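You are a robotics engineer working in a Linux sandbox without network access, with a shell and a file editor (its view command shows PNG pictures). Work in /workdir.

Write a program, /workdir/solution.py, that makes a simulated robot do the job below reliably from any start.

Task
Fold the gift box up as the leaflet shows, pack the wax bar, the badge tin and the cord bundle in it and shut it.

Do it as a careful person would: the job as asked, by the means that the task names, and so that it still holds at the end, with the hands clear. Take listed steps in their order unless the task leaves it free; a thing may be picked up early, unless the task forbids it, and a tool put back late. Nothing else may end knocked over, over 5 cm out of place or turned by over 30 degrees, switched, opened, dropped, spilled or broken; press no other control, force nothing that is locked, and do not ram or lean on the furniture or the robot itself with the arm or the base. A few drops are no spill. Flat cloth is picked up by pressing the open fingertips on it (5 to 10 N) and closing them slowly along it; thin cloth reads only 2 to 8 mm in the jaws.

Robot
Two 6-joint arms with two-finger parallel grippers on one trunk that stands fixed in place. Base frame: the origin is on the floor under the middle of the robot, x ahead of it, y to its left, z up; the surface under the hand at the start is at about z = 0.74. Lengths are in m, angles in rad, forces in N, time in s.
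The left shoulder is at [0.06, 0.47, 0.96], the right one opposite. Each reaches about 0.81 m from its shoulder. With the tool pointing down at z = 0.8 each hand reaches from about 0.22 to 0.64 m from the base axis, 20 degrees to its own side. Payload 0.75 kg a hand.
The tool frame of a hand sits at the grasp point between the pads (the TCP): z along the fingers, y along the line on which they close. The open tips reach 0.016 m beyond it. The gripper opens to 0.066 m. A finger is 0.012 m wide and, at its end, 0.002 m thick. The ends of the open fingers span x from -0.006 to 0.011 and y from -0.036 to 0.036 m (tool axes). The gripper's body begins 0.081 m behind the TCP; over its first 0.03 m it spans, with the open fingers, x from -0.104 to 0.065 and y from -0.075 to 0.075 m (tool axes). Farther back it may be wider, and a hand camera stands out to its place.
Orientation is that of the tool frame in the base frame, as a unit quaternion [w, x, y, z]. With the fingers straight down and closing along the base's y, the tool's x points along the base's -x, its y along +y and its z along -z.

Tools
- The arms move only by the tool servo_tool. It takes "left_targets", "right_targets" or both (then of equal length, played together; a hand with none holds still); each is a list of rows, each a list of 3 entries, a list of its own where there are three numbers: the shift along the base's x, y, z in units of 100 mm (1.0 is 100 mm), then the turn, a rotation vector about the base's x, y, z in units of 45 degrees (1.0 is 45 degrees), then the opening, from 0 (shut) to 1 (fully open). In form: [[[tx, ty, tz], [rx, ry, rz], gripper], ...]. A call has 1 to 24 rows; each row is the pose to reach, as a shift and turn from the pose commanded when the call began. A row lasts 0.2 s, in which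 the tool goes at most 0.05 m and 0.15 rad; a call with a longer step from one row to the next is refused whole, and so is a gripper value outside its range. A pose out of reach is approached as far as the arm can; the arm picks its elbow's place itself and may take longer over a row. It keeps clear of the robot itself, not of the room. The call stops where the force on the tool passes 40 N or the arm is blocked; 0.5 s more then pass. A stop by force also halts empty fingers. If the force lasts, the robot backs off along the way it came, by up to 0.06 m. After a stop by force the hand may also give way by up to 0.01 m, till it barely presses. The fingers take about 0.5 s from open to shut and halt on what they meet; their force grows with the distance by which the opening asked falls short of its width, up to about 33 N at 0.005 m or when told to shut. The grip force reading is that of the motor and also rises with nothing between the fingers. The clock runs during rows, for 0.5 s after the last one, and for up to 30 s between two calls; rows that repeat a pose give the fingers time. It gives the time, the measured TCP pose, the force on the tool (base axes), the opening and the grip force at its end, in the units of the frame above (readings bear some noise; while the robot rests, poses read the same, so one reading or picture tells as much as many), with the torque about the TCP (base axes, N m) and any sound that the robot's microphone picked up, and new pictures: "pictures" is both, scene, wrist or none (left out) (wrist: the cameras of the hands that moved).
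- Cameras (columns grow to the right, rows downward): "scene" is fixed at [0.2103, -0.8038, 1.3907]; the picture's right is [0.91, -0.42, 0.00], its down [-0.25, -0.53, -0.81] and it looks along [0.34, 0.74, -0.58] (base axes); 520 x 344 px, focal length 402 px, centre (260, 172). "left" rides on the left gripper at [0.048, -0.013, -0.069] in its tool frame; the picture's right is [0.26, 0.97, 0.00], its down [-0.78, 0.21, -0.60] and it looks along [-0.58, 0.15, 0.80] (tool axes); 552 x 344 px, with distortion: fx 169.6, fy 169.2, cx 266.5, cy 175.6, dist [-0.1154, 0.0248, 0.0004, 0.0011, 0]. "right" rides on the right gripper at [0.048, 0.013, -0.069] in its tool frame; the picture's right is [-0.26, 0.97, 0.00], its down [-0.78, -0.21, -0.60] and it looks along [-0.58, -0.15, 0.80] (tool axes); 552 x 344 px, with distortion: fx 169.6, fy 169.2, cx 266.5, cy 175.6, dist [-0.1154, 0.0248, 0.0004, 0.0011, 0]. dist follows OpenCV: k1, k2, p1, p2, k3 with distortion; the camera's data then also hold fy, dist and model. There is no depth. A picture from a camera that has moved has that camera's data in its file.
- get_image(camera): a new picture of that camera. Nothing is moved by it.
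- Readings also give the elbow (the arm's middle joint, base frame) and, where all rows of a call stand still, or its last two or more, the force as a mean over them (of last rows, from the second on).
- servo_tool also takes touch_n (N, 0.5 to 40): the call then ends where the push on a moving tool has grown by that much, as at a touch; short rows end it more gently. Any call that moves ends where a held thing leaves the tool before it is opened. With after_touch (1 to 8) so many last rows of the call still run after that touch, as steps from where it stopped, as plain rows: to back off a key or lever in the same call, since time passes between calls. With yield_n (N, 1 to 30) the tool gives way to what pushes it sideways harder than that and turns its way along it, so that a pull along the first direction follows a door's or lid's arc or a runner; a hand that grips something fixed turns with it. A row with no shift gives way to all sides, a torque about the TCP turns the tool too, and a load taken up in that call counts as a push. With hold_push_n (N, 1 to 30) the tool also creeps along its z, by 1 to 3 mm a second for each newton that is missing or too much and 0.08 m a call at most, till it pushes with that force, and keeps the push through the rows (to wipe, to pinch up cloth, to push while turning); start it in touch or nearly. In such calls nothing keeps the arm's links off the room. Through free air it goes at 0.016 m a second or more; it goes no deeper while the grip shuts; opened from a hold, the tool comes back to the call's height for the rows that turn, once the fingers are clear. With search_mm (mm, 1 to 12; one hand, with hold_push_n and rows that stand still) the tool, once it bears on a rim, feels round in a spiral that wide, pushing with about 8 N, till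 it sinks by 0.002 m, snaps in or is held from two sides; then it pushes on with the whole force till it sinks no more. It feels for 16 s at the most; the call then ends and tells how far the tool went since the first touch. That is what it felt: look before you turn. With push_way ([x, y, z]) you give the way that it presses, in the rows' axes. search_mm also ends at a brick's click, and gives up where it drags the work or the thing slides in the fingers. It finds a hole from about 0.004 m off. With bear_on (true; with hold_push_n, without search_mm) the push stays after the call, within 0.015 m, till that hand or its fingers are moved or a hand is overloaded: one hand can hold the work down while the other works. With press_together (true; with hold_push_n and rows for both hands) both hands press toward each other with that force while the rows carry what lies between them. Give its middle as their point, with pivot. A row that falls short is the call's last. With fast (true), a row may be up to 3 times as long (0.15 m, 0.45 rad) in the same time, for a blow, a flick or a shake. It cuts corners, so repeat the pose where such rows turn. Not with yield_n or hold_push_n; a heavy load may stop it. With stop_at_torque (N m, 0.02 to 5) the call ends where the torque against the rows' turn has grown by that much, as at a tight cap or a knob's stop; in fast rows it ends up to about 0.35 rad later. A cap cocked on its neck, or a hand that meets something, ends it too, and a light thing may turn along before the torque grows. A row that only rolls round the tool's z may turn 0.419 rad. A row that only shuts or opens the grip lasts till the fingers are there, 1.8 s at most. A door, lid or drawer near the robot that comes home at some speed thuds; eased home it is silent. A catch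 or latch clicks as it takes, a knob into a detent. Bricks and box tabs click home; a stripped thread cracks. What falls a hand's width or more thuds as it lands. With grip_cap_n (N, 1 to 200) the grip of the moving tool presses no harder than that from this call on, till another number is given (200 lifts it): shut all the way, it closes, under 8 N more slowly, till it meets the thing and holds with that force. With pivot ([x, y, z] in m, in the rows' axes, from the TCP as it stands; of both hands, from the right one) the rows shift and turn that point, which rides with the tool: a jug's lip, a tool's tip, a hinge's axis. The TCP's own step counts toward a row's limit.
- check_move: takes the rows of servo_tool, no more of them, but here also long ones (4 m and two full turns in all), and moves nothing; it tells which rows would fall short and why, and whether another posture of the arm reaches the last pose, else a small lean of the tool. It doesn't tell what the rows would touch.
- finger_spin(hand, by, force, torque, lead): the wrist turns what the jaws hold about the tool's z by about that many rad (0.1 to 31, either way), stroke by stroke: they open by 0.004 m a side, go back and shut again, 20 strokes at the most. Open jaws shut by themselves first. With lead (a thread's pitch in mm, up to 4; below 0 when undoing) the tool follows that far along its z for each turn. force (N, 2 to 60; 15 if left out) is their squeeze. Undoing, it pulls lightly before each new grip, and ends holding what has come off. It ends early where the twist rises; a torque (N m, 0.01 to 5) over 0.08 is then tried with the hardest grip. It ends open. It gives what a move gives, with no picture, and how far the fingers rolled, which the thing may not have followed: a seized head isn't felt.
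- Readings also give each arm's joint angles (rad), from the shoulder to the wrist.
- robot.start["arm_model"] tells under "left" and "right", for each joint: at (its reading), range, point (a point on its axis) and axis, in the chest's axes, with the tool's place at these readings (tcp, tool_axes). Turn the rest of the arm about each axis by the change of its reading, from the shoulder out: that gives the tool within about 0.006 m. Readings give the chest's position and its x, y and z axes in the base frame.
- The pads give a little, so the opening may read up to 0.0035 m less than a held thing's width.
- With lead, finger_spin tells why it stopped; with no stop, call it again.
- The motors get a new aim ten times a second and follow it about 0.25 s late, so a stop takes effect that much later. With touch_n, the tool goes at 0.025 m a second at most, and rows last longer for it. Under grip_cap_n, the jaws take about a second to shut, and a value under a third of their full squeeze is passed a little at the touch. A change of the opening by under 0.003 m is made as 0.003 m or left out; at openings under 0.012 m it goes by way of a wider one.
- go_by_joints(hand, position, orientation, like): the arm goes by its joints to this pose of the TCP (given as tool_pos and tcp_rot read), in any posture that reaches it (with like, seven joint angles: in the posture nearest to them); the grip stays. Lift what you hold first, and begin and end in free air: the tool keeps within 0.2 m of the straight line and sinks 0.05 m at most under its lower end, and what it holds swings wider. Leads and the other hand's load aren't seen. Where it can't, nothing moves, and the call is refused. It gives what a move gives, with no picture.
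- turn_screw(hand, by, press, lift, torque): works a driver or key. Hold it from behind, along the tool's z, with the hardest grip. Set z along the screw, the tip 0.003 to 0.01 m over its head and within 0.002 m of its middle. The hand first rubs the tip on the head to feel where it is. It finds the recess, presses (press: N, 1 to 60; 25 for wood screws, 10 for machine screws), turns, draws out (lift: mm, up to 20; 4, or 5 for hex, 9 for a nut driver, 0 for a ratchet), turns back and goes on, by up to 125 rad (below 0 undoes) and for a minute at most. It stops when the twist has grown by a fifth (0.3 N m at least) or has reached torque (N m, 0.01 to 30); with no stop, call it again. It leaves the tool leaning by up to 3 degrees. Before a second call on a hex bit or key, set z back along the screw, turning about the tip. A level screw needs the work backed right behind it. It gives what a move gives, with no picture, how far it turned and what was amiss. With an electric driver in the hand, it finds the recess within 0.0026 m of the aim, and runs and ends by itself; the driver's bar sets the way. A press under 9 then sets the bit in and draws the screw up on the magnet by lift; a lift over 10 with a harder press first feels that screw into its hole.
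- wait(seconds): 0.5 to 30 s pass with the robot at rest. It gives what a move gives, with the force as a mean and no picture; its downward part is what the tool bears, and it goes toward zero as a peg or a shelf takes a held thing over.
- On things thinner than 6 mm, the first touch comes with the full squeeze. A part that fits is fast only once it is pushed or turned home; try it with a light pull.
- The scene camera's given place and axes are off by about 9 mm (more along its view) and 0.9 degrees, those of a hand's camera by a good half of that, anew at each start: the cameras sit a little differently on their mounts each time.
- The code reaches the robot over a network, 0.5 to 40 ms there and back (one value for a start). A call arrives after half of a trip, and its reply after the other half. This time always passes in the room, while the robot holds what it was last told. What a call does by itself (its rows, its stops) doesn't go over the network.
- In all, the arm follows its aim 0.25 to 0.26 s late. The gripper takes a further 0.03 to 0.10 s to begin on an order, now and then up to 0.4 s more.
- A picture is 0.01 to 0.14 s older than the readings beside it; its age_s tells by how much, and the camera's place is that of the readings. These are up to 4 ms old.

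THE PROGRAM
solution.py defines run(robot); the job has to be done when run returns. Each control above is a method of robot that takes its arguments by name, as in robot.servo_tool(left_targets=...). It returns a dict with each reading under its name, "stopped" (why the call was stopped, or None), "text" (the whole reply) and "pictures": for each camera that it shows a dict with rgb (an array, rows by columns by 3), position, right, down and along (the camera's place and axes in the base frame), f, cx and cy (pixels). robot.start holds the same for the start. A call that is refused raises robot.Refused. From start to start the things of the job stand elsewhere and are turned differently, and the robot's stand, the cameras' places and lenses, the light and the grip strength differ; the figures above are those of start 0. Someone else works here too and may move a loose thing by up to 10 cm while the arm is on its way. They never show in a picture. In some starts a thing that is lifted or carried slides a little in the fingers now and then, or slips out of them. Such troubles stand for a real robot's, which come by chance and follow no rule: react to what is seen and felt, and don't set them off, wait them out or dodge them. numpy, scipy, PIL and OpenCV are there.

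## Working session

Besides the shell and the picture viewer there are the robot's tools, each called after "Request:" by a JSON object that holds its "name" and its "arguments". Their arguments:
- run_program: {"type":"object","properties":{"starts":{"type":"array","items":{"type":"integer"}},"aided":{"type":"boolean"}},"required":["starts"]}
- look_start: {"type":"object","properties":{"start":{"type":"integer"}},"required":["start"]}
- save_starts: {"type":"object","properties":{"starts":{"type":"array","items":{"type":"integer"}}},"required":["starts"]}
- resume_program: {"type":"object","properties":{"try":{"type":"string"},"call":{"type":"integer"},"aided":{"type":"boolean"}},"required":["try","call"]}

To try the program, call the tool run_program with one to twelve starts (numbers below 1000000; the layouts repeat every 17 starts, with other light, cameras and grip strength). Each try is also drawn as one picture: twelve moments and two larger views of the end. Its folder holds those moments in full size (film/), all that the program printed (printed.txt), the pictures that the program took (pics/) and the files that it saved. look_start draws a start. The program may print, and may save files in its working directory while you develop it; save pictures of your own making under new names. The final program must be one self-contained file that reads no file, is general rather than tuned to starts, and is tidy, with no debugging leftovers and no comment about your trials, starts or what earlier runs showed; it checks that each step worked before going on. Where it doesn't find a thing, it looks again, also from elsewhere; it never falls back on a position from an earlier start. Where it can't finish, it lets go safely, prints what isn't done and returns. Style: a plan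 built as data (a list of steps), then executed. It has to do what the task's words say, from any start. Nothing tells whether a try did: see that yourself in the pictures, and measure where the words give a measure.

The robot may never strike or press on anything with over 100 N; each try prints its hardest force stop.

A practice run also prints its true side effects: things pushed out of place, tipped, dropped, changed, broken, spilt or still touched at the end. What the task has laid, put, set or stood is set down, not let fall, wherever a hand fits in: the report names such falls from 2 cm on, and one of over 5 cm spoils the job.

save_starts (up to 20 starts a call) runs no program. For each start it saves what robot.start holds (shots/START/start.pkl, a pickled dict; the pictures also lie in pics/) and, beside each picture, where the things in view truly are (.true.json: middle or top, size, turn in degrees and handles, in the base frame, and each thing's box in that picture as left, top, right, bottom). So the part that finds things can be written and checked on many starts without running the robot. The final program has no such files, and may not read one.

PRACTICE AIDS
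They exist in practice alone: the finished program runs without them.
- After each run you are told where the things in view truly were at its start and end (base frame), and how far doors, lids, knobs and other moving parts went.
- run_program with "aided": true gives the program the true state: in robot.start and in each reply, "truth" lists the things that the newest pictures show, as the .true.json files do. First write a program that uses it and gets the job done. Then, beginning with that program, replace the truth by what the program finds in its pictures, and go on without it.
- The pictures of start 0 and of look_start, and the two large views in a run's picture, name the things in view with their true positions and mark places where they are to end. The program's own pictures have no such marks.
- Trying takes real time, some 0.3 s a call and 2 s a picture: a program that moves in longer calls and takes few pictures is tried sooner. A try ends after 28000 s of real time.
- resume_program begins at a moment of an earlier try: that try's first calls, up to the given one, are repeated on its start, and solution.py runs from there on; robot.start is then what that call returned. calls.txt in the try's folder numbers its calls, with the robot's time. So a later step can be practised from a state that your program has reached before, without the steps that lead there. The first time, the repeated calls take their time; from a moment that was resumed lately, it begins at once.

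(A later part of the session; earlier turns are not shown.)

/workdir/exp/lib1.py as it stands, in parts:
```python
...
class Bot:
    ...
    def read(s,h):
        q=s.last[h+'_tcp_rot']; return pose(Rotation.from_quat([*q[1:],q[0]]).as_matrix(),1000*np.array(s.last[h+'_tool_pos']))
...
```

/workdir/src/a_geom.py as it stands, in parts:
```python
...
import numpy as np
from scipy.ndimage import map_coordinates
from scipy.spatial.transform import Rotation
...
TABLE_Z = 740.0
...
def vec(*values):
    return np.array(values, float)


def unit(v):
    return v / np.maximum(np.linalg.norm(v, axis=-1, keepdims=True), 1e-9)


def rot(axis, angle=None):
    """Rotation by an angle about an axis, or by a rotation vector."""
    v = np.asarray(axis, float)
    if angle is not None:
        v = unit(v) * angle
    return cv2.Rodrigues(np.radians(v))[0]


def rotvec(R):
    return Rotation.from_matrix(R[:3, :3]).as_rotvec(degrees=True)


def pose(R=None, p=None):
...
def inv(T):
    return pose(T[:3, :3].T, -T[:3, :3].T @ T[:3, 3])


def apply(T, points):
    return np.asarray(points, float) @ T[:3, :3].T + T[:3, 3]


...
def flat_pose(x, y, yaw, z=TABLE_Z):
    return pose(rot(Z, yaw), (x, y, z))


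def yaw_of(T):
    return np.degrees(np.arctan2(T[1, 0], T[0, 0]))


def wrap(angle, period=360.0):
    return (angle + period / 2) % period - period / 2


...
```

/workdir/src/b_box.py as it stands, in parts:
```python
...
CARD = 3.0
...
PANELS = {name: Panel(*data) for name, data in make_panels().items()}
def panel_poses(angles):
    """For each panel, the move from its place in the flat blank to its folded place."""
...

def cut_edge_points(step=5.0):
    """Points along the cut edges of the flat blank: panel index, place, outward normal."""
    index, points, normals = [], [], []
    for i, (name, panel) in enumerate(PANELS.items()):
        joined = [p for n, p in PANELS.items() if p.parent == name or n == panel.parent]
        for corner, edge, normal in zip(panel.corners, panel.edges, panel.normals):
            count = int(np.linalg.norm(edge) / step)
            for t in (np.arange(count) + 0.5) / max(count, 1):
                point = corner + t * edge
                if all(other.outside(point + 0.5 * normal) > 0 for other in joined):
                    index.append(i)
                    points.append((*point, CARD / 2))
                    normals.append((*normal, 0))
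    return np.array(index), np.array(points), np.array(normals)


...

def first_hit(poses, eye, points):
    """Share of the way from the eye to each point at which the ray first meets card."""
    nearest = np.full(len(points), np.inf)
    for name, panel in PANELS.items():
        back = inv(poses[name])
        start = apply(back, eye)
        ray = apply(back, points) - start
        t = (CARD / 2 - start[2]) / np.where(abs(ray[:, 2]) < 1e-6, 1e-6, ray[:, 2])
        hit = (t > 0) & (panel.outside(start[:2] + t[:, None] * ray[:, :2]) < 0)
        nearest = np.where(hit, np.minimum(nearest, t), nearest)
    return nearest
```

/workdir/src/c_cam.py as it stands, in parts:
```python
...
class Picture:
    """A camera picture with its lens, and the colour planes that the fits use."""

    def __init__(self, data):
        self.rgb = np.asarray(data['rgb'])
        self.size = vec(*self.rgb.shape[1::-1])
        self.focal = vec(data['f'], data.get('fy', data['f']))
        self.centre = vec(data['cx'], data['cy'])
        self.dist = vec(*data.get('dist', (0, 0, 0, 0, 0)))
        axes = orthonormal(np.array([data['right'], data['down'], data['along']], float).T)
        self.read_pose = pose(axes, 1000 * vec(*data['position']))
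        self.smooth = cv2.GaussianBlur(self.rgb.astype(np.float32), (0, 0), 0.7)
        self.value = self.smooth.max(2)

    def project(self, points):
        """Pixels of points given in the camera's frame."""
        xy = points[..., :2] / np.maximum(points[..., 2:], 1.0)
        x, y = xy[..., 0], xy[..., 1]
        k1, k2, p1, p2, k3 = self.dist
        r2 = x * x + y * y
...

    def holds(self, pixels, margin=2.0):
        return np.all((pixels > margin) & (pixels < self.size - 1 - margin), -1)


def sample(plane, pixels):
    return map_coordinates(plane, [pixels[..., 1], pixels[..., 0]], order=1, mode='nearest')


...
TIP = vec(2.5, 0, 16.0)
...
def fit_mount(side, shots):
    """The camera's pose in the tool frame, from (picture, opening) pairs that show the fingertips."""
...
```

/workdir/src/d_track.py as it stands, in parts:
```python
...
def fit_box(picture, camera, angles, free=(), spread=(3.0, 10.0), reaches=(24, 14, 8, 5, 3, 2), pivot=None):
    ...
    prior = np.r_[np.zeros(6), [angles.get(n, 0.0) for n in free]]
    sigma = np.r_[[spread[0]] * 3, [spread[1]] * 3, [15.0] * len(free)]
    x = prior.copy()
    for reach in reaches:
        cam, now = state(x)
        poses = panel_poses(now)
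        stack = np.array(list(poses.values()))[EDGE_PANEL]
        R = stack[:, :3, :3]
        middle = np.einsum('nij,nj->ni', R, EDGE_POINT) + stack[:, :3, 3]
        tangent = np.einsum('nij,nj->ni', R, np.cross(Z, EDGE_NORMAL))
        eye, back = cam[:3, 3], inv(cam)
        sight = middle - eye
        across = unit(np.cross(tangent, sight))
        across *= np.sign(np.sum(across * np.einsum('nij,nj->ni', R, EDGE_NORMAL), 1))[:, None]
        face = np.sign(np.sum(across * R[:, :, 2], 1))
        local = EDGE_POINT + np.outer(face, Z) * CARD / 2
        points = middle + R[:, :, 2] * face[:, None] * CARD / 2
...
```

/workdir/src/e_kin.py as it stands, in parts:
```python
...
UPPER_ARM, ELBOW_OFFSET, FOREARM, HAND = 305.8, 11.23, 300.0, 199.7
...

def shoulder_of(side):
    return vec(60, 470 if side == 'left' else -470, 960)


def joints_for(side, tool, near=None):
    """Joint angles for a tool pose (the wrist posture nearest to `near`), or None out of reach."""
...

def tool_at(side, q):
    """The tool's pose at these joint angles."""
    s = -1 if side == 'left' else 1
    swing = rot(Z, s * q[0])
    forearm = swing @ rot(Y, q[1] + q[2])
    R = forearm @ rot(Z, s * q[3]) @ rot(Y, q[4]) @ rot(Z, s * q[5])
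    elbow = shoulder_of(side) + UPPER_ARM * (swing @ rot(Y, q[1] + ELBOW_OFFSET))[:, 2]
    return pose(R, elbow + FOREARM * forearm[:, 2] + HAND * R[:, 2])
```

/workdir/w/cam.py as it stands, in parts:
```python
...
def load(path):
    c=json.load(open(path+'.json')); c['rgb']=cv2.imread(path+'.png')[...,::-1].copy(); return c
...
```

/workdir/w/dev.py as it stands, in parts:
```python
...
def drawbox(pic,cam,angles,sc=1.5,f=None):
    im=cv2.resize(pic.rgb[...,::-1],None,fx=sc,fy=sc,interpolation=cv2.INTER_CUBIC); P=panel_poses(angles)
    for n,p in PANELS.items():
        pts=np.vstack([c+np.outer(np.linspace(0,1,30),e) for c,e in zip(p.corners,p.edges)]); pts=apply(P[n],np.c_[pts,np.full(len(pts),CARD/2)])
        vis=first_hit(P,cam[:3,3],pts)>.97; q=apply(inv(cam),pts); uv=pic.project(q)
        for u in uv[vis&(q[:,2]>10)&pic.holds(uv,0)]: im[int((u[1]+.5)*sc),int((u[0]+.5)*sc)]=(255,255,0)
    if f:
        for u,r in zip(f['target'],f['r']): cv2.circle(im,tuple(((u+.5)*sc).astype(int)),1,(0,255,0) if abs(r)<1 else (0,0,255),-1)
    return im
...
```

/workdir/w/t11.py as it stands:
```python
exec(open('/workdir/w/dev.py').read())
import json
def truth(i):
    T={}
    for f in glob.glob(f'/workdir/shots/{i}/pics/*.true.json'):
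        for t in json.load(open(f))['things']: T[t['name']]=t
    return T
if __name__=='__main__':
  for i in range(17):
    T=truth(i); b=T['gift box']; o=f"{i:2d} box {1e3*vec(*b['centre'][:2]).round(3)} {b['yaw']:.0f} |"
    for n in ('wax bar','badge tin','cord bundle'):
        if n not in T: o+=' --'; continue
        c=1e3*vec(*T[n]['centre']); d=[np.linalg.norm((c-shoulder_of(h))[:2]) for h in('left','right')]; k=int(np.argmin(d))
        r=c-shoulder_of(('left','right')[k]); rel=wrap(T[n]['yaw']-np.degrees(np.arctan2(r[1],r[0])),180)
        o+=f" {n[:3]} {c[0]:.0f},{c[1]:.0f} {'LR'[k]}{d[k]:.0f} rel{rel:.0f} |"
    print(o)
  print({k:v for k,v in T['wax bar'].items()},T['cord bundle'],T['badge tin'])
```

```bash
cd /workdir && cut -c1-230 runs/013_start7/printed.txt | head -40; echo; cut -c1-230 runs/010_start7/printed.txt | tail -12; echo; cut -c1-230 runs/011_start7/printed.txt | head -12
```

```text
#21 close r +[127.2   2.1   0. ] -[72.1  2.1  3.1] lag[ 1.   3.1 10. ] F[ 5.  7. 24.] w55.2/12N | [ 0. -1.] 0y 0t z-0   
#23 rot19 r +[123.4   1.6  17.8] -[70.9  1.9  3.2] lag[-0.5  3.   9.9] F[ 5.  9. 22.] w54.5/8N | [ 0. -1.] 0y 0t z-0 side+=21  
#24 rot35 r +[116.    1.4  31.1] -[70.5  2.3  3.2] lag[-1.4  3.1  9.4] F[ 3.  6. 17.] w53.3/4N | [ 0. -1.] 0y 0t z-0 side+=38  
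#26 up r +[127.3   2.2  62.8] -[72.1  3.4 27. ] lag[ 3.8  3.5 -5.1] F[-2. -1. -3.] w65.8/0N | [-1. -1.] 0y 0t z0 side+=14  
#31 pressed r +[133.6   0.3   3.3] -[68.3  0.6  3.4] lag[-1.1  1.   8.1] F[ 1.  2. 14.] w65.3/0N | [-1. -1.] 0y 0t z-0 side+=14  fit102/108 e[-0.7  0.3  4.5][ 0.7 -0.8  0.1]
#32 near r +[125.1   1.1   3.9] -[72.5  1.2  3.2] lag[4.8 0.7 7.8] F[ 7.  6. 18.] w52.6/6N | [-0. -2.] 0y 0t z-0 side+=15  
#33 stroke r +[104.2   1.6  42.9] -[72.2  2.1  3.3] lag[2.3 1.2 7.8] F[ 4.  4. 10.] w50.9/1N | [-1. -3.] 0y 0t z-0 side+=59  
#36 up r +[138.    5.   54.9] -[72.2  4.6 52.9] lag[ 5.4  4.3 -3.9] F[ 1. -0. -3.] w65.8/0N | [-6. -2.] 0y 0t z0 side+=17  
#41 pressed r +[134.5   0.5   3.5] -[69.   0.7  3.7] lag[-1.3  0.5  9. ] F[ 2.  2. 14.] w65.5/0N | [-6. -2.] 0y 0t z-0 side+=17  fit104/113 e[-0.8  0.2  4.8][ 0.8 -2.   0.5]
#42 near r +[123.3   1.2   4.3] -[70.5  1.3  3.6] lag[ 4.5 -0.1  8.9] F[ 7.  6. 20.] w52.8/9N | [-3. -3.] 0y 0t z-0 side+=19  
#43 stroke r +[100.    1.7  41.6] -[69.   2.1  3.7] lag[1.  0.6 8.4] F[ 3.  2. 10.] w49.0/0N | [-3. -3.] 0y 0t z-0 side+=72  
#46 up r +[133.6   7.   53.4] -[67.6  5.7 51.3] lag[ 5.4  4.1 -4.8] F[-0. -0. -4.] w66.0/0N | [-6. -2.] -1y 0t z-0 side+=26  
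#53 pressed r +[133.    1.1   2.6] -[67.5  0.5  2.9] lag[-0.9  0.1  8.4] F[ 1.  4. 16.] w65.5/0N | [-6. -2.] -1y 0t z-0 side+=26  fit107/116 e[-0.8  0.1  4.2][ 0.8 -1.1 -0.3]
#54 near r +[119.6  -0.4   3.6] -[70.6  0.   2.9] lag[ 6.  -0.2  8.4] F[ 8.  7. 21.] w49.0/7N | [-3. -3.] 0y 0t z-0 side+=29  
#55 stroke r +[98.1 -0.1 39. ] -[69.   0.8  3. ] lag[2.9 0.3 7.9] F[ 5.  3. 11.] w46.3/0N | [-3. -3.] 0y 0t z-0 side+=78  
#58 up r +[133.    7.2  54. ] -[67.5  6.9 52.4] lag[ 6.6  5.5 -3.7] F[-0.  1. -3.] w65.5/0N | [-8. -3.] -1y 0t z0 side+=29  
#63 pressed r +[135.5   2.5   3.3] -[70.5  2.7  3.2] lag[-0.1  2.6  8. ] F[ 3.  4. 14.] w65.0/0N | [-9. -4.] -1y 0t z-0 side+=29  fit107/115 e[-0.8  0.3  4.6][ 0.6 -1.3 -0.2]
#64 near r +[118.8   3.    3.6] -[71.3  3.2  2.9] lag[6.  1.5 7.6] F[ 8.  7. 20.] w47.5/4N | [-5. -6.] -1y 0t z-0 side+=30  
#65 stroke r +[98.8  3.3 38.4] -[70.1  3.8  2.9] lag[3.6 1.9 7.3] F[ 4.  5. 11.] w45.6/0N | [-5. -6.] -1y 0t z-0 side+=79  
#68 up r +[133.5   8.6  53.5] -[67.6  8.  51.5] lag[ 5.4  5.2 -5.2] F[ 1. -1. -3.] w66.0/0N | [-11.  -7.] -1y 0t z0 side+=31  
#73 pressed r +[136.9   3.7   3.4] -[71.5  3.6  2.9] lag[1.6 4.8 6.9] F[ 3.  6. 14.] w65.5/0N | [-11.  -7.] -1y 0t z-0 side+=31  fit106/114 e[-0.9 -0.   4.9][ 0.2 -1.1 -0.4]
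#74 near r +[118.6   4.    3.7] -[72.8  3.9  2.8] lag[7.  2.2 6.6] F[ 6.  5. 11.] w45.8/2N | [ -8. -10.] -1y 0t z-0 side+=32  
#75 stroke r +[99.5  5.  37.9] -[71.2  5.3  3. ] lag[4.2 2.2 6.5] F[5. 5. 9.] w44.9/0N | [ -9. -12.] -1y 0t z-0 side+=79  
#78 up r +[133.3   9.6  53.7] -[67.4  9.3 51.9] lag[ 5.   5.  -5.9] F[ 0.  0. -3.] w66.0/0N | [-15. -13.] -1y 0t z0 side+=32  
#79  r +[132.4   9.   54.8] -[66.4  8.8 53.3] lag[ 4.1  4.5 -4.6] F[ 0. -1. -3.] w66.0/0N | [-15. -13.] -1y 0t z0 side+=32  

#10 pressed r +[34.9 -1.5  4.3] -[-30.5  -1.7   3.4] lag[ 2.  -1.4  7.1] F[ 3.  2. 11.] w65.5/0N | [0. 0.] 0y 0t z-0   fit106/117 e[-0.7  0.1  3.9][-0.4 -1.2  0.2]
#11 drag r +[30.5  8.8  4.8] -[-35.2   4.4   3.7] lag[ 7.6 -6.4  7.5] F[6. 1. 8.] w65.8/0N | [-50.  42.] -3y 0t z-0   
#19 pressed r +[133.4   2.9   0.1] -[68.2  3.5  3. ] lag[1.6 5.2 8. ] F[ 6.  8. 19.] w65.3/0N | [-50.  43.] -3y 0t z-0   fit113/121 e[-0.9  0.2  4.4][ 0.5 -0.5  0.1]
#20 close r +[127.4   2.2   0.3] -[71.1  2.4  3.2] lag[0.5 3.4 8.2] F[ 3.  5. 17.] w56.4/12N | [-50.  42.] -3y 0t z-0   
#22 rot r +[101.2   1.1  32.2] -[80.2  1.5  7.5] lag[3.9 2.2 2.9] F[5. 2. 2.] w32.4/0N | [-47.  42.] -3y 0t z0 side+=7  
#24 up r +[112.5   0.6  75.8] -[71.1  1.3 25. ] lag[ 3.9  1.4 -4.8] F[-3. -2. -4.] w65.5/0N | [-48.  42.] -3y 0t z-0 side+=7  

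#20  r +[127.6   2.2   0.3] -[71.3  2.3  3.2] lag[0.7 3.4 8.2] F[ 2.  6. 17.] w56.4/12N | [0. 0.] 0y 0t z-0   
#21 rot3 r +[127.1   1.9   2.9] -[70.7  2.3  3.3] lag[0.2 3.2 8.1] F[ 4.  8. 16.] w56.4/12N | [0. 0.] 0y 0t z-0 side+=3  
#22 rot7 r +[126.8   1.9   6.8] -[70.5  2.3  3.7] lag[0.2 3.3 8.2] F[ 3.  6. 18.] w56.4/11N | [0. 0.] 0y 0t z-0 side+=7  
#23 rot11 r +[126.1   2.2  10.8] -[70.4  2.6  3.4] lag[-0.1  3.5  8.1] F[ 5.  7. 16.] w56.2/11N | [0. 0.] 0y 0t z-0 side+=12  
#24 rot15 r +[124.9   2.5  15.2] -[70.1  2.5  4.1] lag[-0.3  3.5  8.1] F[ 2.  6. 15.] w55.9/10N | [0. 0.] 0y 0t z-0 side+=16  fit81/95 e[-0.  -0.   4.7][ 0.8 -0.8  0.7]
#25 rot19 r +[123.7   2.2  18.6] -[72.5  2.2  4. ] lag[0.3 3.4 8.4] F[ 5.  6. 16.] w53.3/9N | [0. 0.] 0y 0t z-0 side+=21  
#26 rot23 r +[122.1   2.2  19.8] -[79.   2.3  4.1] lag[2.5 3.  7.2] F[ 3.  5. 12.] w45.8/0N | [-1. -0.] 0y 0t z0 side+=4  
```

```bash
cd /workdir && mkdir -p old && cp -r src old/src_v1 && python3 - <<'P'
import re
s=open('src/b_box.py').read()
a=s.index('def cut_edge_points'); b=s.index('def first_hit')
s=s[:a]+'''def hangs_on(name, crease):
    return name is not None and (name == crease or hangs_on(PANELS[name].parent, crease))


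def edge_points(step=5.0):
    """Points along the cuts and creases of the flat blank: panel index, place, outward normal, is a crease."""
    rows = []
    for i, (name, panel) in enumerate(PANELS.items()):
        children = [p for p in PANELS.values() if p.parent == name]
        for corner, edge, normal in zip(panel.corners, panel.edges, panel.normals):
            count = int(np.linalg.norm(edge) / step)
            for t in (np.arange(count) + 0.5) / max(count, 1):
                point = corner + t * edge
                beyond = point + 0.5 * normal
                if panel.parent is None or PANELS[panel.parent].outside(beyond) > 0:
                    creased = any(child.outside(beyond) <= 0 for child in children)
                    rows.append((i, (*point, CARD / 2), (*normal, 0), creased))
    return [np.array(column) for column in zip(*rows)]


CREASES = [name for name in PANELS if name != 'floor' and not name.startswith('tab')]
EDGE_PANEL, EDGE_POINT, EDGE_NORMAL, EDGE_CREASED = edge_points()
EDGE_MOVES = np.array([[hangs_on(name, crease) for crease in CREASES] for name in PANELS])[EDGE_PANEL]


'''+s[b:]
open('src/b_box.py','w').write(s)

s=open('src/e_kin.py').read()
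a=s.index('def tool_at')
s=s[:a]+'''def arm_links(side, q):
    """At these joint angles: each joint's axis, a point on each axis, and the tool's pose."""
    s = -1 if side == 'left' else 1
    swing = rot(Z, s * q[0])
    forearm = swing @ rot(Y, q[1] + q[2])
    bent = forearm @ rot(Z, s * q[3]) @ rot(Y, q[4])
    shoulder = shoulder_of(side)
    elbow = shoulder + UPPER_ARM * (swing @ rot(Y, q[1] + ELBOW_OFFSET))[:, 2]
    wrist = elbow + FOREARM * forearm[:, 2]
    axes = np.array([s * Z, swing[:, 1], swing[:, 1], s * forearm[:, 2], bent[:, 1], s * bent[:, 2]])
    points = np.array([shoulder, shoulder, elbow, wrist, wrist, wrist])
    return axes, points, pose(bent @ rot(Z, s * q[5]), wrist + HAND * bent[:, 2])


def tool_at(side, q):
    return arm_links(side, q)[2]


def give(side, q, push):
    """How far the joints give way under the arm's weight and a push of the fingertips (N)."""
    axes, points, tool = arm_links(side, q)
    links = unit(np.array([points[2] - points[1], points[3] - points[2], tool[:3, 2]]))
    sag = np.sum(SAG * (axes @ np.cross(links, -Z).T), 1)
    torque = np.sum(axes * np.cross((apply(tool, TIP) - points) / 1000, push), 1)
    return sag - np.degrees(torque / STIFFNESS)
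'''
s=s.replace('''

def shoulder_of''','''
STIFFNESS = vec(250, 330, 250, 60, 65, 40)  # N m / rad
FRICTION = vec(0.23, 0.67, 0.48, 0.17, 0.13, 0.31)  # by so much a moving joint trails its command
SAG = np.array([[0, 0, 0], [0.86, 0.6, 0.2], [0, 0.57, 0], [0, 0, 0.41], [0, 0, 0.36], [0, 0, 0]])  # per level link


def shoulder_of''',1)
open('src/d_kin.py','w').write(s)

s=open('src/c_cam.py').read()
s=s.replace('''        self.value = self.smooth.max(2)
''','''        self.value = self.smooth.max(2)
        red, blue = self.smooth[..., 0], self.smooth[..., 2]
        warmth = (red - blue) / (red + blue + 30)
        self.card = np.clip((warmth - 0.04) / 0.05, 0, 1)
        self.table = np.clip((-warmth - 0.04) / 0.05, 0, 1)
        self.bluish = blue - 0.62 * red
''')
s=s.replace('''    def holds(self, pixels, margin=2.0):
        return np.all((pixels > margin) & (pixels < self.size - 1 - margin), -1)
''','''    def shows(self, points, margin=3.0):
        """Which points, given in the camera's frame, lie in the field of view."""
        pixels = self.project(points)
        ahead = np.linalg.norm(points[..., :2], axis=-1) < 3 * points[..., 2] - 30
        return ahead & np.all((pixels > margin) & (pixels < self.size - 1 - margin), -1)
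''')
open('src/c_cam.py','w').write(s)
P
rm src/e_kin.py src/d_track.py
cat > src/e_track.py <<'P'
# ---------------------------------------------------------------- tracking the box

class Outline:
    """Where a camera (posed in the box frame) should see card against the bare table."""

    def __init__(self, picture, camera, angles, chosen=slice(None)):
        poses = panel_poses(angles)
        stack = np.array(list(poses.values()))[EDGE_PANEL[chosen]]
        R, eye, back = stack[:, :3, :3], camera[:3, 3], inv(camera)
        middle = np.einsum('nij,nj->ni', R, EDGE_POINT[chosen]) + stack[:, :3, 3]
        outward = np.einsum('nij,nj->ni', R, EDGE_NORMAL[chosen])
        tangent = np.cross(R[:, :, 2], outward)
        across = unit(np.cross(tangent, middle - eye))
        across *= np.where(np.sum(across * outward, 1) < 0, -1, 1)[:, None]
        face = R[:, :, 2] * np.sign(np.sum(across * R[:, :, 2], 1))[:, None]
        self.points = middle + CARD / 2 * np.where(EDGE_CREASED[chosen, None], across, face)
        self.moves = EDGE_MOVES[chosen]
        self.picture, self.back, self.poses = picture, back, poses
        self.pixels = self.project(self.points)
        way = unit(self.project(self.points + 0.1 * tangent) - self.pixels)
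        self.normal = way[:, ::-1] * (1, -1)
        self.normal *= np.sign(np.sum(self.normal * (self.project(self.points + across) - self.pixels), 1))[:, None]
        pixel = np.linalg.norm(middle - eye, axis=1, keepdims=True) / picture.focal[0]
        self.free = picture.shows(apply(back, self.points), 4)
        for gap in (0.5 + 1.5 * pixel, 0.5 + 4 * pixel):
            self.free &= np.isinf(first_hit(poses, eye, self.points + across * gap))

    def project(self, points):
        return self.picture.project(apply(self.back, points))

    def agreement(self, gap=3.0):
        """For each point, from 1 (card inside and table outside) to -1 (the picture contradicts it)."""
        inside, outside = self.pixels - gap * self.normal, self.pixels + gap * self.normal
        card, table = self.picture.card, self.picture.table
        wrong = np.maximum(sample(table, inside), sample(card, outside))
        return self.free * (sample(card, inside) * sample(table, outside) - wrong)

    def match(self, reach):
        """How far along its normal each point's edge lies in the picture, and where one was found."""
        offsets = np.arange(-np.max(reach), np.max(reach) + 0.01, 0.5)
        n = self.normal[:, None]
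        grid = self.pixels[:, None] + n * offsets[:, None]
        picture = self.picture
        step = sample(picture.bluish, grid + n) - sample(picture.bluish, grid - n)
        score = step * (sample(picture.card, grid - 3 * n) > 0.5) * (sample(picture.table, grid + 3 * n) > 0.5)
        score *= abs(offsets) <= np.reshape(reach, (-1, 1))
        best = np.argmax(score * (1 - 0.4 * abs(offsets) / offsets[-1]), 1)
        near = np.maximum(score - 0.6 * score.max(1, keepdims=True), 0) * (abs(offsets - offsets[best, None]) < 1.6)
        return near @ offsets / np.maximum(near.sum(1), 1e-6), self.free & (score.max(1) > 8) & (near.sum(1) > 0)

    def slopes(self):
        """Pixels along the normals for a turn and a shift of the whole box, and for a turn of each crease."""
        pull = np.stack([np.sum((self.project(self.points + 0.01 * e) - self.pixels) * self.normal, 1) / 0.01
                         for e in np.eye(3)], 1)
        columns = []
        for name in CREASES:
            panel, T = PANELS[name], self.poses[name]
            columns.append(np.cross(self.points - apply(T, panel.point), pull) @ (T[:3, :3] @ panel.axis))
        return np.hstack([np.radians(np.cross(self.points, pull)), pull, np.radians(np.array(columns).T) * self.moves])


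class Estimate:
    """A Kalman filter over the box's place, its creases, and the errors of the joints and cameras."""

    JOINTS = {'left': slice(4, 10), 'right': slice(10, 16)}
    CAMERAS = {'scene': slice(16, 22), 'left': slice(22, 28), 'right': slice(28, 34)}
    FOLDS = slice(34, None)
    JITTER = vec(0.15, 0.15, 0.15, 0.5, 0.5, 0.5)

    def __init__(self, mounts):
        self.mounts = mounts
        self.x = np.r_[0, 0, 0, TABLE_Z, np.zeros(30 + len(CREASES))]
        joints, hand = (0.3, 0.5, 0.5, 1.5, 1.8, 1.8), (0.4, 0.4, 0.4, 0.3, 0.3, 0.3)
        spread = np.r_[20, 20, 5, 1.5, joints, joints, 0.7, 0.7, 0.7, 7, 7, 7, hand, hand, [0.1] * len(CREASES)]
        self.P = np.diag(spread ** 2)

    @property
    def box(self):
        return flat_pose(*self.x[:4])

    @property
    def angles(self):
        return dict(zip(CREASES, self.x[self.FOLDS]))

    def offsets(self, side):
        return self.x[self.JOINTS[side]]

    def spread(self, crease):
        i = self.FOLDS.start + CREASES.index(crease)
        return np.sqrt(self.P[i, i])

    def reset(self, i, value, spread):
        self.x[i] = value
        self.P[i, :] = self.P[:, i] = 0
        self.P[i, i] = spread ** 2

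    def expect_box(self, box, shift, turn):
        for i, (value, spread) in enumerate(((box[0, 3], shift), (box[1, 3], shift), (yaw_of(box), turn))):
            self.reset(i, value, spread)

    def expect_crease(self, crease, angle, spread):
        self.reset(self.FOLDS.start + CREASES.index(crease), angle, spread)

    def camera(self, picture, x=None):
        """The true pose of the camera that took a picture."""
        x = self.x if x is None else x
        error = x[self.CAMERAS[picture.name]]
        if picture.name == 'scene':
            return pose(rot(error[:3]) @ picture.read_pose[:3, :3], picture.read_pose[:3, 3] + error[3:])
        tool = tool_at(picture.name, picture.joints + x[self.JOINTS[picture.name]])
        R = rot(error[:3])
        return tool @ pose(R, TIP - R @ TIP + error[3:]) @ self.mounts[picture.name]

    def view(self, picture, u):
        """The camera's pose in the box frame; u is the state followed by this one picture's own error."""
        return inv(flat_pose(*u[:4])) @ self.camera(picture, u) @ pose(rot(u[-6:-3]), u[-3:])

    def outline(self, picture, u, chosen=slice(None)):
        return Outline(picture, self.view(picture, u), dict(zip(CREASES, u[self.FOLDS])), chosen)

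    def slopes(self, picture, u, outline):
        """Pixels along the outline's normals for a change of each entry of u."""
        H = np.zeros((6 + len(CREASES), len(u)))
        H[6:, self.FOLDS.start:-6] = np.eye(len(CREASES))
        here = self.view(picture, u)
        used = np.r_[0:4, self.JOINTS.get(picture.name, slice(0, 0)), self.CAMERAS[picture.name], -6:0]
        for i in used:
            move = here @ inv(self.view(picture, u + 0.01 * np.eye(len(u))[i]))
            H[:6, i] = np.r_[rotvec(move), move[:3, 3]] / 0.01
        return outline.slopes() @ H

    def scan(self, picture, u, crease, spread):
        """The angle of a doubtful crease at which the outline agrees best with the picture."""
        i = self.FOLDS.start + CREASES.index(crease)
        chosen = EDGE_MOVES[:, CREASES.index(crease)]
        angles = np.arange(max(u[i] - 4 * spread, 0), u[i] + 3 * spread, 2.0)
        scores = [self.outline(picture, u + (a - u[i]) * np.eye(len(u))[i], chosen).agreement().sum()
                  - 0.5 * ((a - u[i]) / spread) ** 2 for a in angles]
        return angles[np.argmax(scores)] if max(scores) > 3 else u[i]

    def fit(self, picture):
        """The state that explains a picture best, its covariance, and how many outline points agree and disagree."""
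        prior = np.r_[self.x, np.zeros(6)]
        P = block_diag(self.P, np.diag(self.JITTER ** 2))
        known, u = np.linalg.inv(P), prior.copy()
        doubtful = [name for name in CREASES if self.spread(name) > 6]
        firm = ~EDGE_MOVES[:, [CREASES.index(name) for name in doubtful]].any(1)
        for turn, limit in enumerate((24, 14, 7, 4, 5, 3, 2.5)):
            if turn == 4:
                for name in doubtful:
                    u[self.FOLDS.start + CREASES.index(name)] = self.scan(picture, u, name, self.spread(name))
            outline = self.outline(picture, u)
            J = self.slopes(picture, u, outline)
            reach = np.minimum(2.5 + 3.5 * np.sqrt(np.sum((J @ P) * J, 1)), limit)
            gaps, found = outline.match(reach)
            found &= firm | (turn >= 4)
            J, gaps, step = J[found], gaps[found], np.zeros(len(u))
            for soft in (max(limit / 2, 1.0), max(limit / 4, 0.8), max(limit / 6, 0.6)):
                weight = 1 / (1 + ((gaps - J @ step) / soft) ** 2) / 1.2 ** 2
                information = known + (J.T * weight) @ J
                step = np.linalg.solve(information, (J.T * weight) @ gaps + known @ (prior - u))
            u += step
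        agreement = self.outline(picture, u).agreement()
        surprise = (u - prior) @ known @ (u - prior)
        return u[:-6], np.linalg.inv(information)[:-6, :-6], np.sum(agreement > 0.5), np.sum(agreement < -0.5), surprise

    def update(self, picture):
        """Take a picture in if it shows the box about where it is thought to be."""
        x, P, right, wrong, surprise = self.fit(picture)
        if right < 20 or wrong > 0.25 * right or surprise > 80:
            return False
        self.x, self.P = x, P
        return True

    def search(self, pictures, shift, turn):
        """Places within so much of the expected one, best first, where the box would cover card and no table."""
        poses = np.array(list(panel_poses(self.angles).values()))[EDGE_PANEL[::6]]
        points = np.einsum('nij,nj->ni', poses[:, :3, :3], (EDGE_POINT - 9 * EDGE_NORMAL)[::6]) + poses[:, :3, 3]
        steps = np.arange(-shift, shift + 1, 10.0)
        shifts = np.array([(dx, dy, 0) for dx in steps for dy in steps])
        views = [(p, inv(self.camera(p)), p.card - 1.5 * p.table) for p in pictures]
        found = []
        for yaw in self.x[2] + np.arange(-turn, turn + 1, 5.0):
            places = apply(flat_pose(*self.x[:2], yaw, self.x[3]), points) + shifts[:, None]
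            score = np.zeros(len(shifts))
            for picture, back, plane in views:
                seen = apply(back, places)
                score += np.sum(sample(plane, picture.project(seen), 0) * picture.shows(seen, 0), 1)
            found.append((score.max(), *(self.x[:2] + shifts[score.argmax(), :2]), yaw))
        return [flat_pose(*place) for _, *place in sorted(found, reverse=True)[:4]]
P
python3 - <<'P'
s=open('/workdir/src/c_cam.py').read()
s=s.replace('''def sample(plane, pixels):
    return map_coordinates(plane, [pixels[..., 1], pixels[..., 0]], order=1, mode='nearest')''','''def sample(plane, pixels, order=1):
    return map_coordinates(plane, [pixels[..., 1], pixels[..., 0]], order=order, mode='nearest')''')
s=s.replace('''    def __init__(self, data):
        self.rgb''','''    def __init__(self, name, data, joints=None):
        self.name, self.joints = name, joints
        self.rgb''')
open('/workdir/src/c_cam.py','w').write(s)
s=open('/workdir/src/a_geom.py').read()
s=s.replace("from scipy.ndimage","from scipy.linalg import block_diag\nfrom scipy.ndimage")
open('/workdir/src/a_geom.py','w').write(s)
s=open('/workdir/w/dev.py').read()
s=s.replace("pic.holds(uv,0)","pic.shows(q,0)")
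s+='''
def drawfit(est,pic,sc=1.5):
    u=np.r_[est.x,np.zeros(6)]; im=drawbox(pic,est.view(pic,u),est.angles,sc); o=est.outline(pic,u); a=o.agreement()
    for p,v,f in zip(o.pixels,a,o.free):
        if f: cv2.circle(im,tuple(((p+.5)*sc).astype(int)),1,(0,255,0) if v>.5 else (0,0,255) if v<-.5 else (0,255,255),-1)
    return im
def readq(r,h):
    q=np.degrees(np.delete(r[h+'_joint angles'],2)); T=tool_at(h,q); T[:3,3]=1e3*vec(*r[h+'_tool_pos']); return joints_for(h,T,q)
'''
open('/workdir/w/dev.py','w').write(s)
P
cat > w/t16.py <<'P'
exec(open('/workdir/w/t11.py').read().split("if __name__")[0])
import time
ims=[]
for i in range(17):
    st=pickle.load(open(f'shots/{i}/start.pkl','rb')); t0=time.time()
    pics=[Picture(n,st['pictures'][n],None if n=='scene' else readq(st,n)) for n in('scene','right','left')]
    fm={p.name:fit_mount(p.name,[(p,st[p.name+'_gripper_width']*1e3)]) for p in pics[1:]}
    est=Estimate({h:m[0] for h,m in fm.items()}); est.expect_box(flat_pose(450,-150,0),10,4); t1=time.time()
    c=est.search(pics,220,180); t2=time.time(); b=truth(i)['gift box']; tr=vec(b['centre'][0]*1e3,b['centre'][1]*1e3,b['yaw'])
    est.expect_box(c[0],15,5); o=f"{i} {[round(m[1],2) for m in fm.values()]} coarse {wrap(est.x[:3]-tr)}"
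    for p in pics:
        f=est.fit(p); ok=est.update(p); o+=f" | {p.name[0]} {f[2]}/{f[3]}/{f[4]:.0f}{'' if ok else ' X'}"
    print(o,wrap(est.x[:3]-tr),np.sqrt(np.diag(est.P))[:3],f"{t1-t0:.1f} {t2-t1:.1f} {time.time()-t2:.1f}s")
    if i in(2,5,13): ims+=[drawfit(est,p,1) for p in pics]
grid(ims,3)
P
timeout 500 python3 w/t16.py
```

```text
0 [np.float64(1.0), np.float64(0.94)] coarse [-3. -6. -1.] | s 292/0/1 | r 208/1/2 | l 99/0/5 [ 5.1  3.8 -0.2] [3.3 2.6 0.4] 0.1 8.7 0.5s
1 [np.float64(1.0), np.float64(0.98)] coarse [ 3. -5.  2.] | s 292/2/0 | r 222/4/2 | l 53/9/5 [-0.6  1.4  0. ] [3.5 3.7 0.5] 0.1 8.5 0.5s
2 [np.float64(1.0), np.float64(0.98)] coarse [11. 13.  2.] | s 284/2/1 | r 22/172/4 X | l 105/2/2 [9.6 2.3 0.5] [5.3 3.1 0.5] 0.1 8.4 0.5s
3 [np.float64(1.0), np.float64(0.98)] coarse [1. 8. 2.] | s 272/2/8 | r 236/4/2 | l 69/41/1 X [-4.5 -1.2 -0.3] [3.2 3.4 0.5] 0.1 9.1 0.6s
4 [np.float64(1.0), np.float64(1.0)] coarse [  4. -21.   3.] | s 241/6/3 | r 230/9/10 | l 86/4/2 [ 6.6  0.  -0.1] [3.1 3.  0.5] 0.1 8.5 0.5s
5 [np.float64(1.0), np.float64(1.0)] coarse [ 7. -5.  4.] | s 295/2/3 | r 233/7/6 | l 80/0/2 [-1.9 -0.2  0.4] [3.  2.7 0.4] 0.1 8.3 0.5s
6 [np.float64(1.0), np.float64(1.0)] coarse [  6. -21.   2.] | s 285/2/2 | r 248/6/9 | l 109/2/1 [ 3.3  1.9 -0.1] [3.  3.  0.4] 0.1 8.1 0.5s
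7 [np.float64(1.0), np.float64(0.93)] coarse [ 0.  9. -3.] | s 290/4/5 | r 265/4/7 | l 125/0/2 [ 3.1 -0.2 -0.1] [2.8 2.4 0.4] 0.1 8.2 0.6s
8 [np.float64(0.98), np.float64(1.0)] coarse [ 8. 15.  2.] | s 290/1/1 | r 221/7/3 | l 77/2/2 [4.4 1.9 0.2] [3.5 2.9 0.5] 0.1 8.5 0.5s
9 [np.float64(1.0), np.float64(0.96)] coarse [ 1.  5. -1.] | s 285/1/2 | r 229/2/2 | l 39/34/6 X [ 3.1 -1.4 -0.2] [3.4 3.5 0.5] 0.1 8.4 0.5s
10 [np.float64(1.0), np.float64(1.0)] coarse [5. 7. 3.] | s 291/3/5 | r 235/3/5 | l 68/11/3 [ 6.8 -2.1 -0.5] [3.  2.7 0.4] 0.1 8.7 0.5s
11 [np.float64(1.0), np.float64(0.91)] coarse [13. -9.  0.] | s 253/4/4 | r 233/25/4 | l 0/0/0 X [-0.5  1.3 -0.1] [3.4 3.3 0.5] 0.1 9.0 0.6s
12 [np.float64(1.0), np.float64(0.98)] coarse [ -6. -13.   0.] | s 235/5/3 | r 235/8/13 | l 141/0/5 [-0.2 -5.3 -0.6] [3.1 2.3 0.5] 0.1 8.7 0.6s
13 [np.float64(1.0), np.float64(1.0)] coarse [5. 3. 1.] | s 287/6/5 | r 240/3/2 | l 110/0/4 [-0.3 -3.2 -0.3] [2.8 2.5 0.5] 0.1 8.9 0.7s
14 [np.float64(1.0), np.float64(0.98)] coarse [-11.  23.   1.] | s 280/5/4 | r 233/33/1 | l 0/0/0 X [-1.1  0.8  0.3] [3.4 3.2 0.4] 0.1 8.7 0.6s
15 [np.float64(1.0), np.float64(0.98)] coarse [ -5. -22.   1.] | s 290/3/4 | r 251/2/2 | l 65/1/2 [ 0.3 -4.5  0.8] [2.6 2.3 0.4] 0.1 7.8 0.6s
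16 [np.float64(1.0), np.float64(1.0)] coarse [24.  4.  1.] | s 291/0/4 | r 241/7/10 | l 65/4/7 [ 7.2 -7.1 -0.8] [3.3 3.2 0.5] 0.1 7.7 0.6s
```

```bash
cd /workdir && python3 - <<'P'
s=open('src/e_track.py').read()
s=s.replace("enumerate((24, 14, 7, 4, 5, 3, 2.5))","enumerate((40, 26, 14, 7, 4, 5, 3, 2.5))").replace("if turn == 4:","if turn == 5:").replace("(turn >= 4)","(turn >= 5)")
s=s.replace("[EDGE_PANEL[::6]]","[EDGE_PANEL[::8]]").replace("[::6]) + poses","[::8]) + poses").replace("shift + 1, 10.0","shift + 1, 14.0").replace("turn + 1, 5.0","turn + 1, 6.0")
open('src/e_track.py','w').write(s)
P
timeout 500 python3 w/t16.py | cut -d' ' -f1,4- 
```

```text
0 coarse [-11.  -2.  -2.] | s 292/0/1 | r 208/1/3 | l 99/0/5 [ 4.7  3.9 -0.2] [3.3 2.6 0.4] 0.1 2.8 0.8s
1 coarse [ 1. -1. -1.] | s 292/2/0 | r 222/4/1 | l 53/9/5 [-0.8  1.6 -0. ] [3.5 3.7 0.5] 0.1 2.5 0.7s
2 coarse [13. 11.  2.] | s 284/2/1 | r 21/176/4 X | l 105/2/2 [9.8 2.3 0.5] [5.3 3.1 0.5] 0.1 2.5 0.8s
3 coarse [11.  4. -1.] | s 272/2/8 | r 236/4/2 | l 69/41/1 X [-3.9 -1.6 -0.3] [3.2 3.4 0.5] 0.1 2.4 0.8s
4 coarse [  2. -21.   3.] | s 241/6/3 | r 230/9/10 | l 86/4/2 [ 6.5  0.  -0.1] [3.1 3.  0.5] 0.1 2.3 0.7s
5 coarse [ 7. -3.  3.] | s 295/2/3 | r 233/7/5 | l 80/0/2 [-1.9 -0.1  0.4] [3.  2.7 0.4] 0.1 2.5 0.8s
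6 coarse [ 4. -3.  0.] | s 285/2/0 | r 248/6/8 | l 109/2/2 [ 3.2  2.7 -0.1] [3.  3.  0.4] 0.1 2.3 0.7s
7 coarse [-6. -3. -1.] | s 290/4/5 | r 265/4/6 | l 125/0/2 [ 2.8 -0.6 -0.1] [2.8 2.4 0.4] 0.1 2.4 0.7s
8 coarse [-6. 11. -2.] | s 290/1/2 | r 221/7/3 | l 77/2/2 [3.7 1.7 0.2] [3.5 2.9 0.5] 0.1 2.3 0.7s
9 coarse [-3.  1.  3.] | s 285/1/3 | r 229/2/2 | l 72/1/14 [ 1.3  0.1 -0.1] [2.9 3.  0.5] 0.1 2.3 0.7s
10 coarse [-9.  5.  0.] | s 291/3/3 | r 235/3/7 | l 68/11/3 [ 6.1 -2.1 -0.5] [3.  2.7 0.4] 0.1 2.4 0.7s
11 coarse [13. -7.  2.] | s 253/4/4 | r 233/25/4 | l 0/0/0 X [-0.5  1.4 -0.1] [3.4 3.3 0.5] 0.1 2.3 0.7s
12 coarse [-4. -3.  0.] | s 235/5/5 | r 235/8/12 | l 141/0/5 [-0.2 -5.  -0.6] [3.1 2.3 0.5] 0.1 2.4 0.7s
13 coarse [9. 3. 0.] | s 287/6/5 | r 240/3/2 | l 110/0/4 [-0.2 -3.2 -0.3] [2.8 2.5 0.5] 0.1 2.3 0.7s
14 coarse [-1. 13.  3.] | s 280/5/2 | r 233/33/1 | l 0/0/0 X [-0.7  0.5  0.3] [3.4 3.2 0.4] 0.1 2.5 0.8s
15 coarse [-13. -24.   2.] | s 290/3/5 | r 251/2/2 | l 65/1/2 [ 0.  -4.7  0.8] [2.6 2.3 0.4] 0.1 2.3 0.7s
16 coarse [32.  2.  1.] | s 291/0/5 | r 241/7/10 | l 65/5/7 [ 7.7 -7.3 -0.8] [3.2 3.2 0.5] 0.1 2.3 0.7s
```

View /workdir/w/a.png

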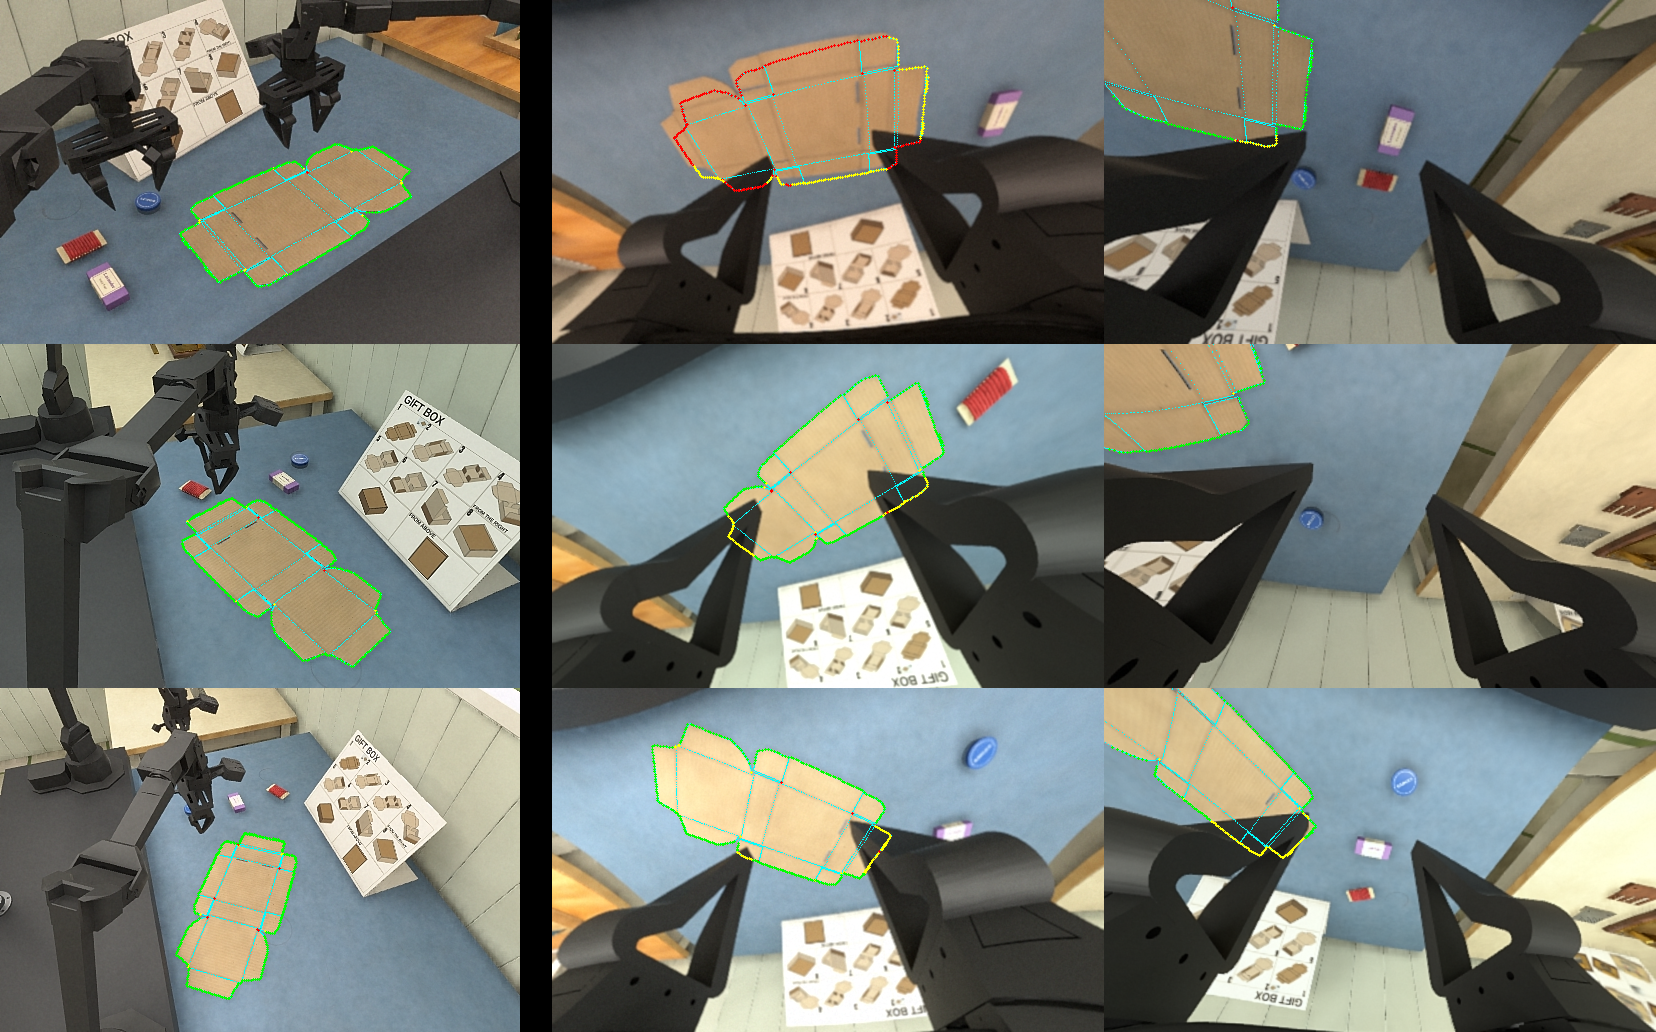

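```bash
cd /workdir && cat > w/t17.py <<'P'
exec(open('/workdir/w/t11.py').read().split("if __name__")[0])
np.set_printoptions(precision=2)
for i in range(17):
    st=pickle.load(open(f'shots/{i}/start.pkl','rb')); b=truth(i)['gift box']; B=flat_pose(b['centre'][0]*1e3,b['centre'][1]*1e3,b['yaw']); o=f'{i:2d}'
    for n in('scene','right','left'):
        p=Picture(n,st['pictures'][n]); L=np.log(p.smooth+8); h=L[...,0]-L[...,2]; g=L[...,1]-(L[...,0]+L[...,2])/2
        def at(P):
            q=apply(inv(p.read_pose),P); uv=p.project(q)[p.shows(q)]; uv=uv[sample(p.value,uv)>70]
            return (np.median(sample(h,uv)),np.median(sample(g,uv)),np.median(sample(p.value,uv))) if len(uv)>8 else (0,0,0)
        t=at(np.array([(x,y,740) for x in range(250,640,15) for y in range(-600,330,15)],float)); c=at(apply(B,np.array([(x,y,3) for x in range(-50,50,10) for y in range(-150,280,10)],float)))
        d=(p.value<60)&(p.value>20)
        o+=f" | t{t[0]:5.2f} {t[1]:5.2f} {t[2]:3.0f} c{c[0]:5.2f} {c[1]:5.2f} {c[2]:3.0f} d{np.median(h[d]):5.2f}"
    print(o)
P
timeout 500 python3 w/t17.py
```

```text
 0 | t-0.31  0.02 133 c 0.40  0.05 152 d 0.01 | t-0.29  0.02 154 c 0.42  0.04 186 d 0.07 | t-0.30  0.01 136 c 0.43  0.05 157 d 0.07
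 1 | t-0.29  0.00 232 c 0.39  0.03 251 d 0.05 | t-0.29  0.00 197 c 0.38  0.03 207 d 0.04 | t-0.35  0.01 185 c 0.34  0.03 191 d-0.04
 2 | t-0.20  0.02 134 c 0.53  0.06 175 d 0.13 | t-0.09  0.01 144 c 0.59  0.04 194 d 0.26 | t-0.24  0.02 130 c 0.47  0.06 153 d 0.10
 3 | t-0.26  0.05 176 c 0.39  0.07 205 d 0.06 | t-0.25  0.02 185 c 0.40  0.05 211 d 0.13 | t-0.22  0.02 178 c 0.46  0.04 210 d 0.14
 4 | t-0.25  0.03 183 c 0.46  0.06 223 d 0.07 | t-0.25  0.03 223 c 0.36  0.09 254 d 0.09 | t-0.24  0.03 167 c 0.45  0.06 190 d 0.11
 5 | t-0.16  0.05 153 c 0.43  0.08 174 d 0.04 | t-0.24  0.05 190 c 0.43  0.08 223 d 0.09 | t-0.22  0.04 156 c 0.48  0.07 191 d 0.14
 6 | t-0.25  0.04 170 c 0.44  0.06 197 d 0.07 | t-0.25  0.03 171 c 0.41  0.05 197 d 0.08 | t-0.30  0.04 180 c 0.39  0.06 212 d 0.04
 7 | t-0.34  0.00 186 c 0.33  0.03 209 d-0.02 | t-0.25  0.02 193 c 0.39  0.06 225 d 0.07 | t-0.35  0.03 202 c 0.31  0.06 224 d-0.00
 8 | t-0.24  0.04 134 c 0.49  0.07 172 d 0.12 | t-0.23  0.03 163 c 0.42  0.06 191 d 0.09 | t-0.29  0.05 165 c 0.38  0.08 198 d 0.04
 9 | t-0.30  0.03 173 c 0.39  0.05 195 d 0.03 | t-0.28  0.03 204 c 0.35  0.06 215 d 0.01 | t-0.30  0.02 187 c 0.37  0.04 208 d 0.01
10 | t-0.21  0.02 170 c 0.49  0.04 217 d 0.14 | t-0.27  0.04 184 c 0.38  0.06 196 d 0.03 | t-0.19  0.03 159 c 0.49  0.06 202 d 0.15
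11 | t-0.25  0.03 164 c 0.45  0.06 195 d 0.08 | t-0.15  0.02 167 c 0.51  0.04 209 d 0.17 | t-0.27  0.03 140 c 0.00  0.00   0 d 0.16
12 | t-0.26  0.02 138 c 0.45  0.05 172 d 0.09 | t-0.29  0.03 153 c 0.40  0.06 179 d 0.04 | t-0.32  0.05 139 c 0.38  0.08 156 d 0.06
13 | t-0.22  0.03 178 c 0.45  0.06 216 d 0.10 | t-0.24  0.03 214 c 0.39  0.07 247 d 0.09 | t-0.26  0.05 188 c 0.40  0.08 216 d 0.09
14 | t-0.25  0.02 146 c 0.46  0.05 185 d 0.03 | t-0.17  0.03 167 c 0.50  0.06 213 d 0.17 | t-0.24 -0.01 174 c 0.00  0.00   0 d 0.20
15 | t-0.27  0.03 168 c 0.40  0.05 188 d 0.03 | t-0.11  0.02 187 c 0.46  0.04 213 d 0.11 | t-0.27  0.03 156 c 0.42  0.06 181 d 0.04
16 | t-0.30  0.05 151 c 0.41  0.08 164 d 0.03 | t-0.24  0.04 170 c 0.44  0.06 192 d 0.09 | t-0.24  0.04 155 c 0.47  0.07 176 d 0.10
```

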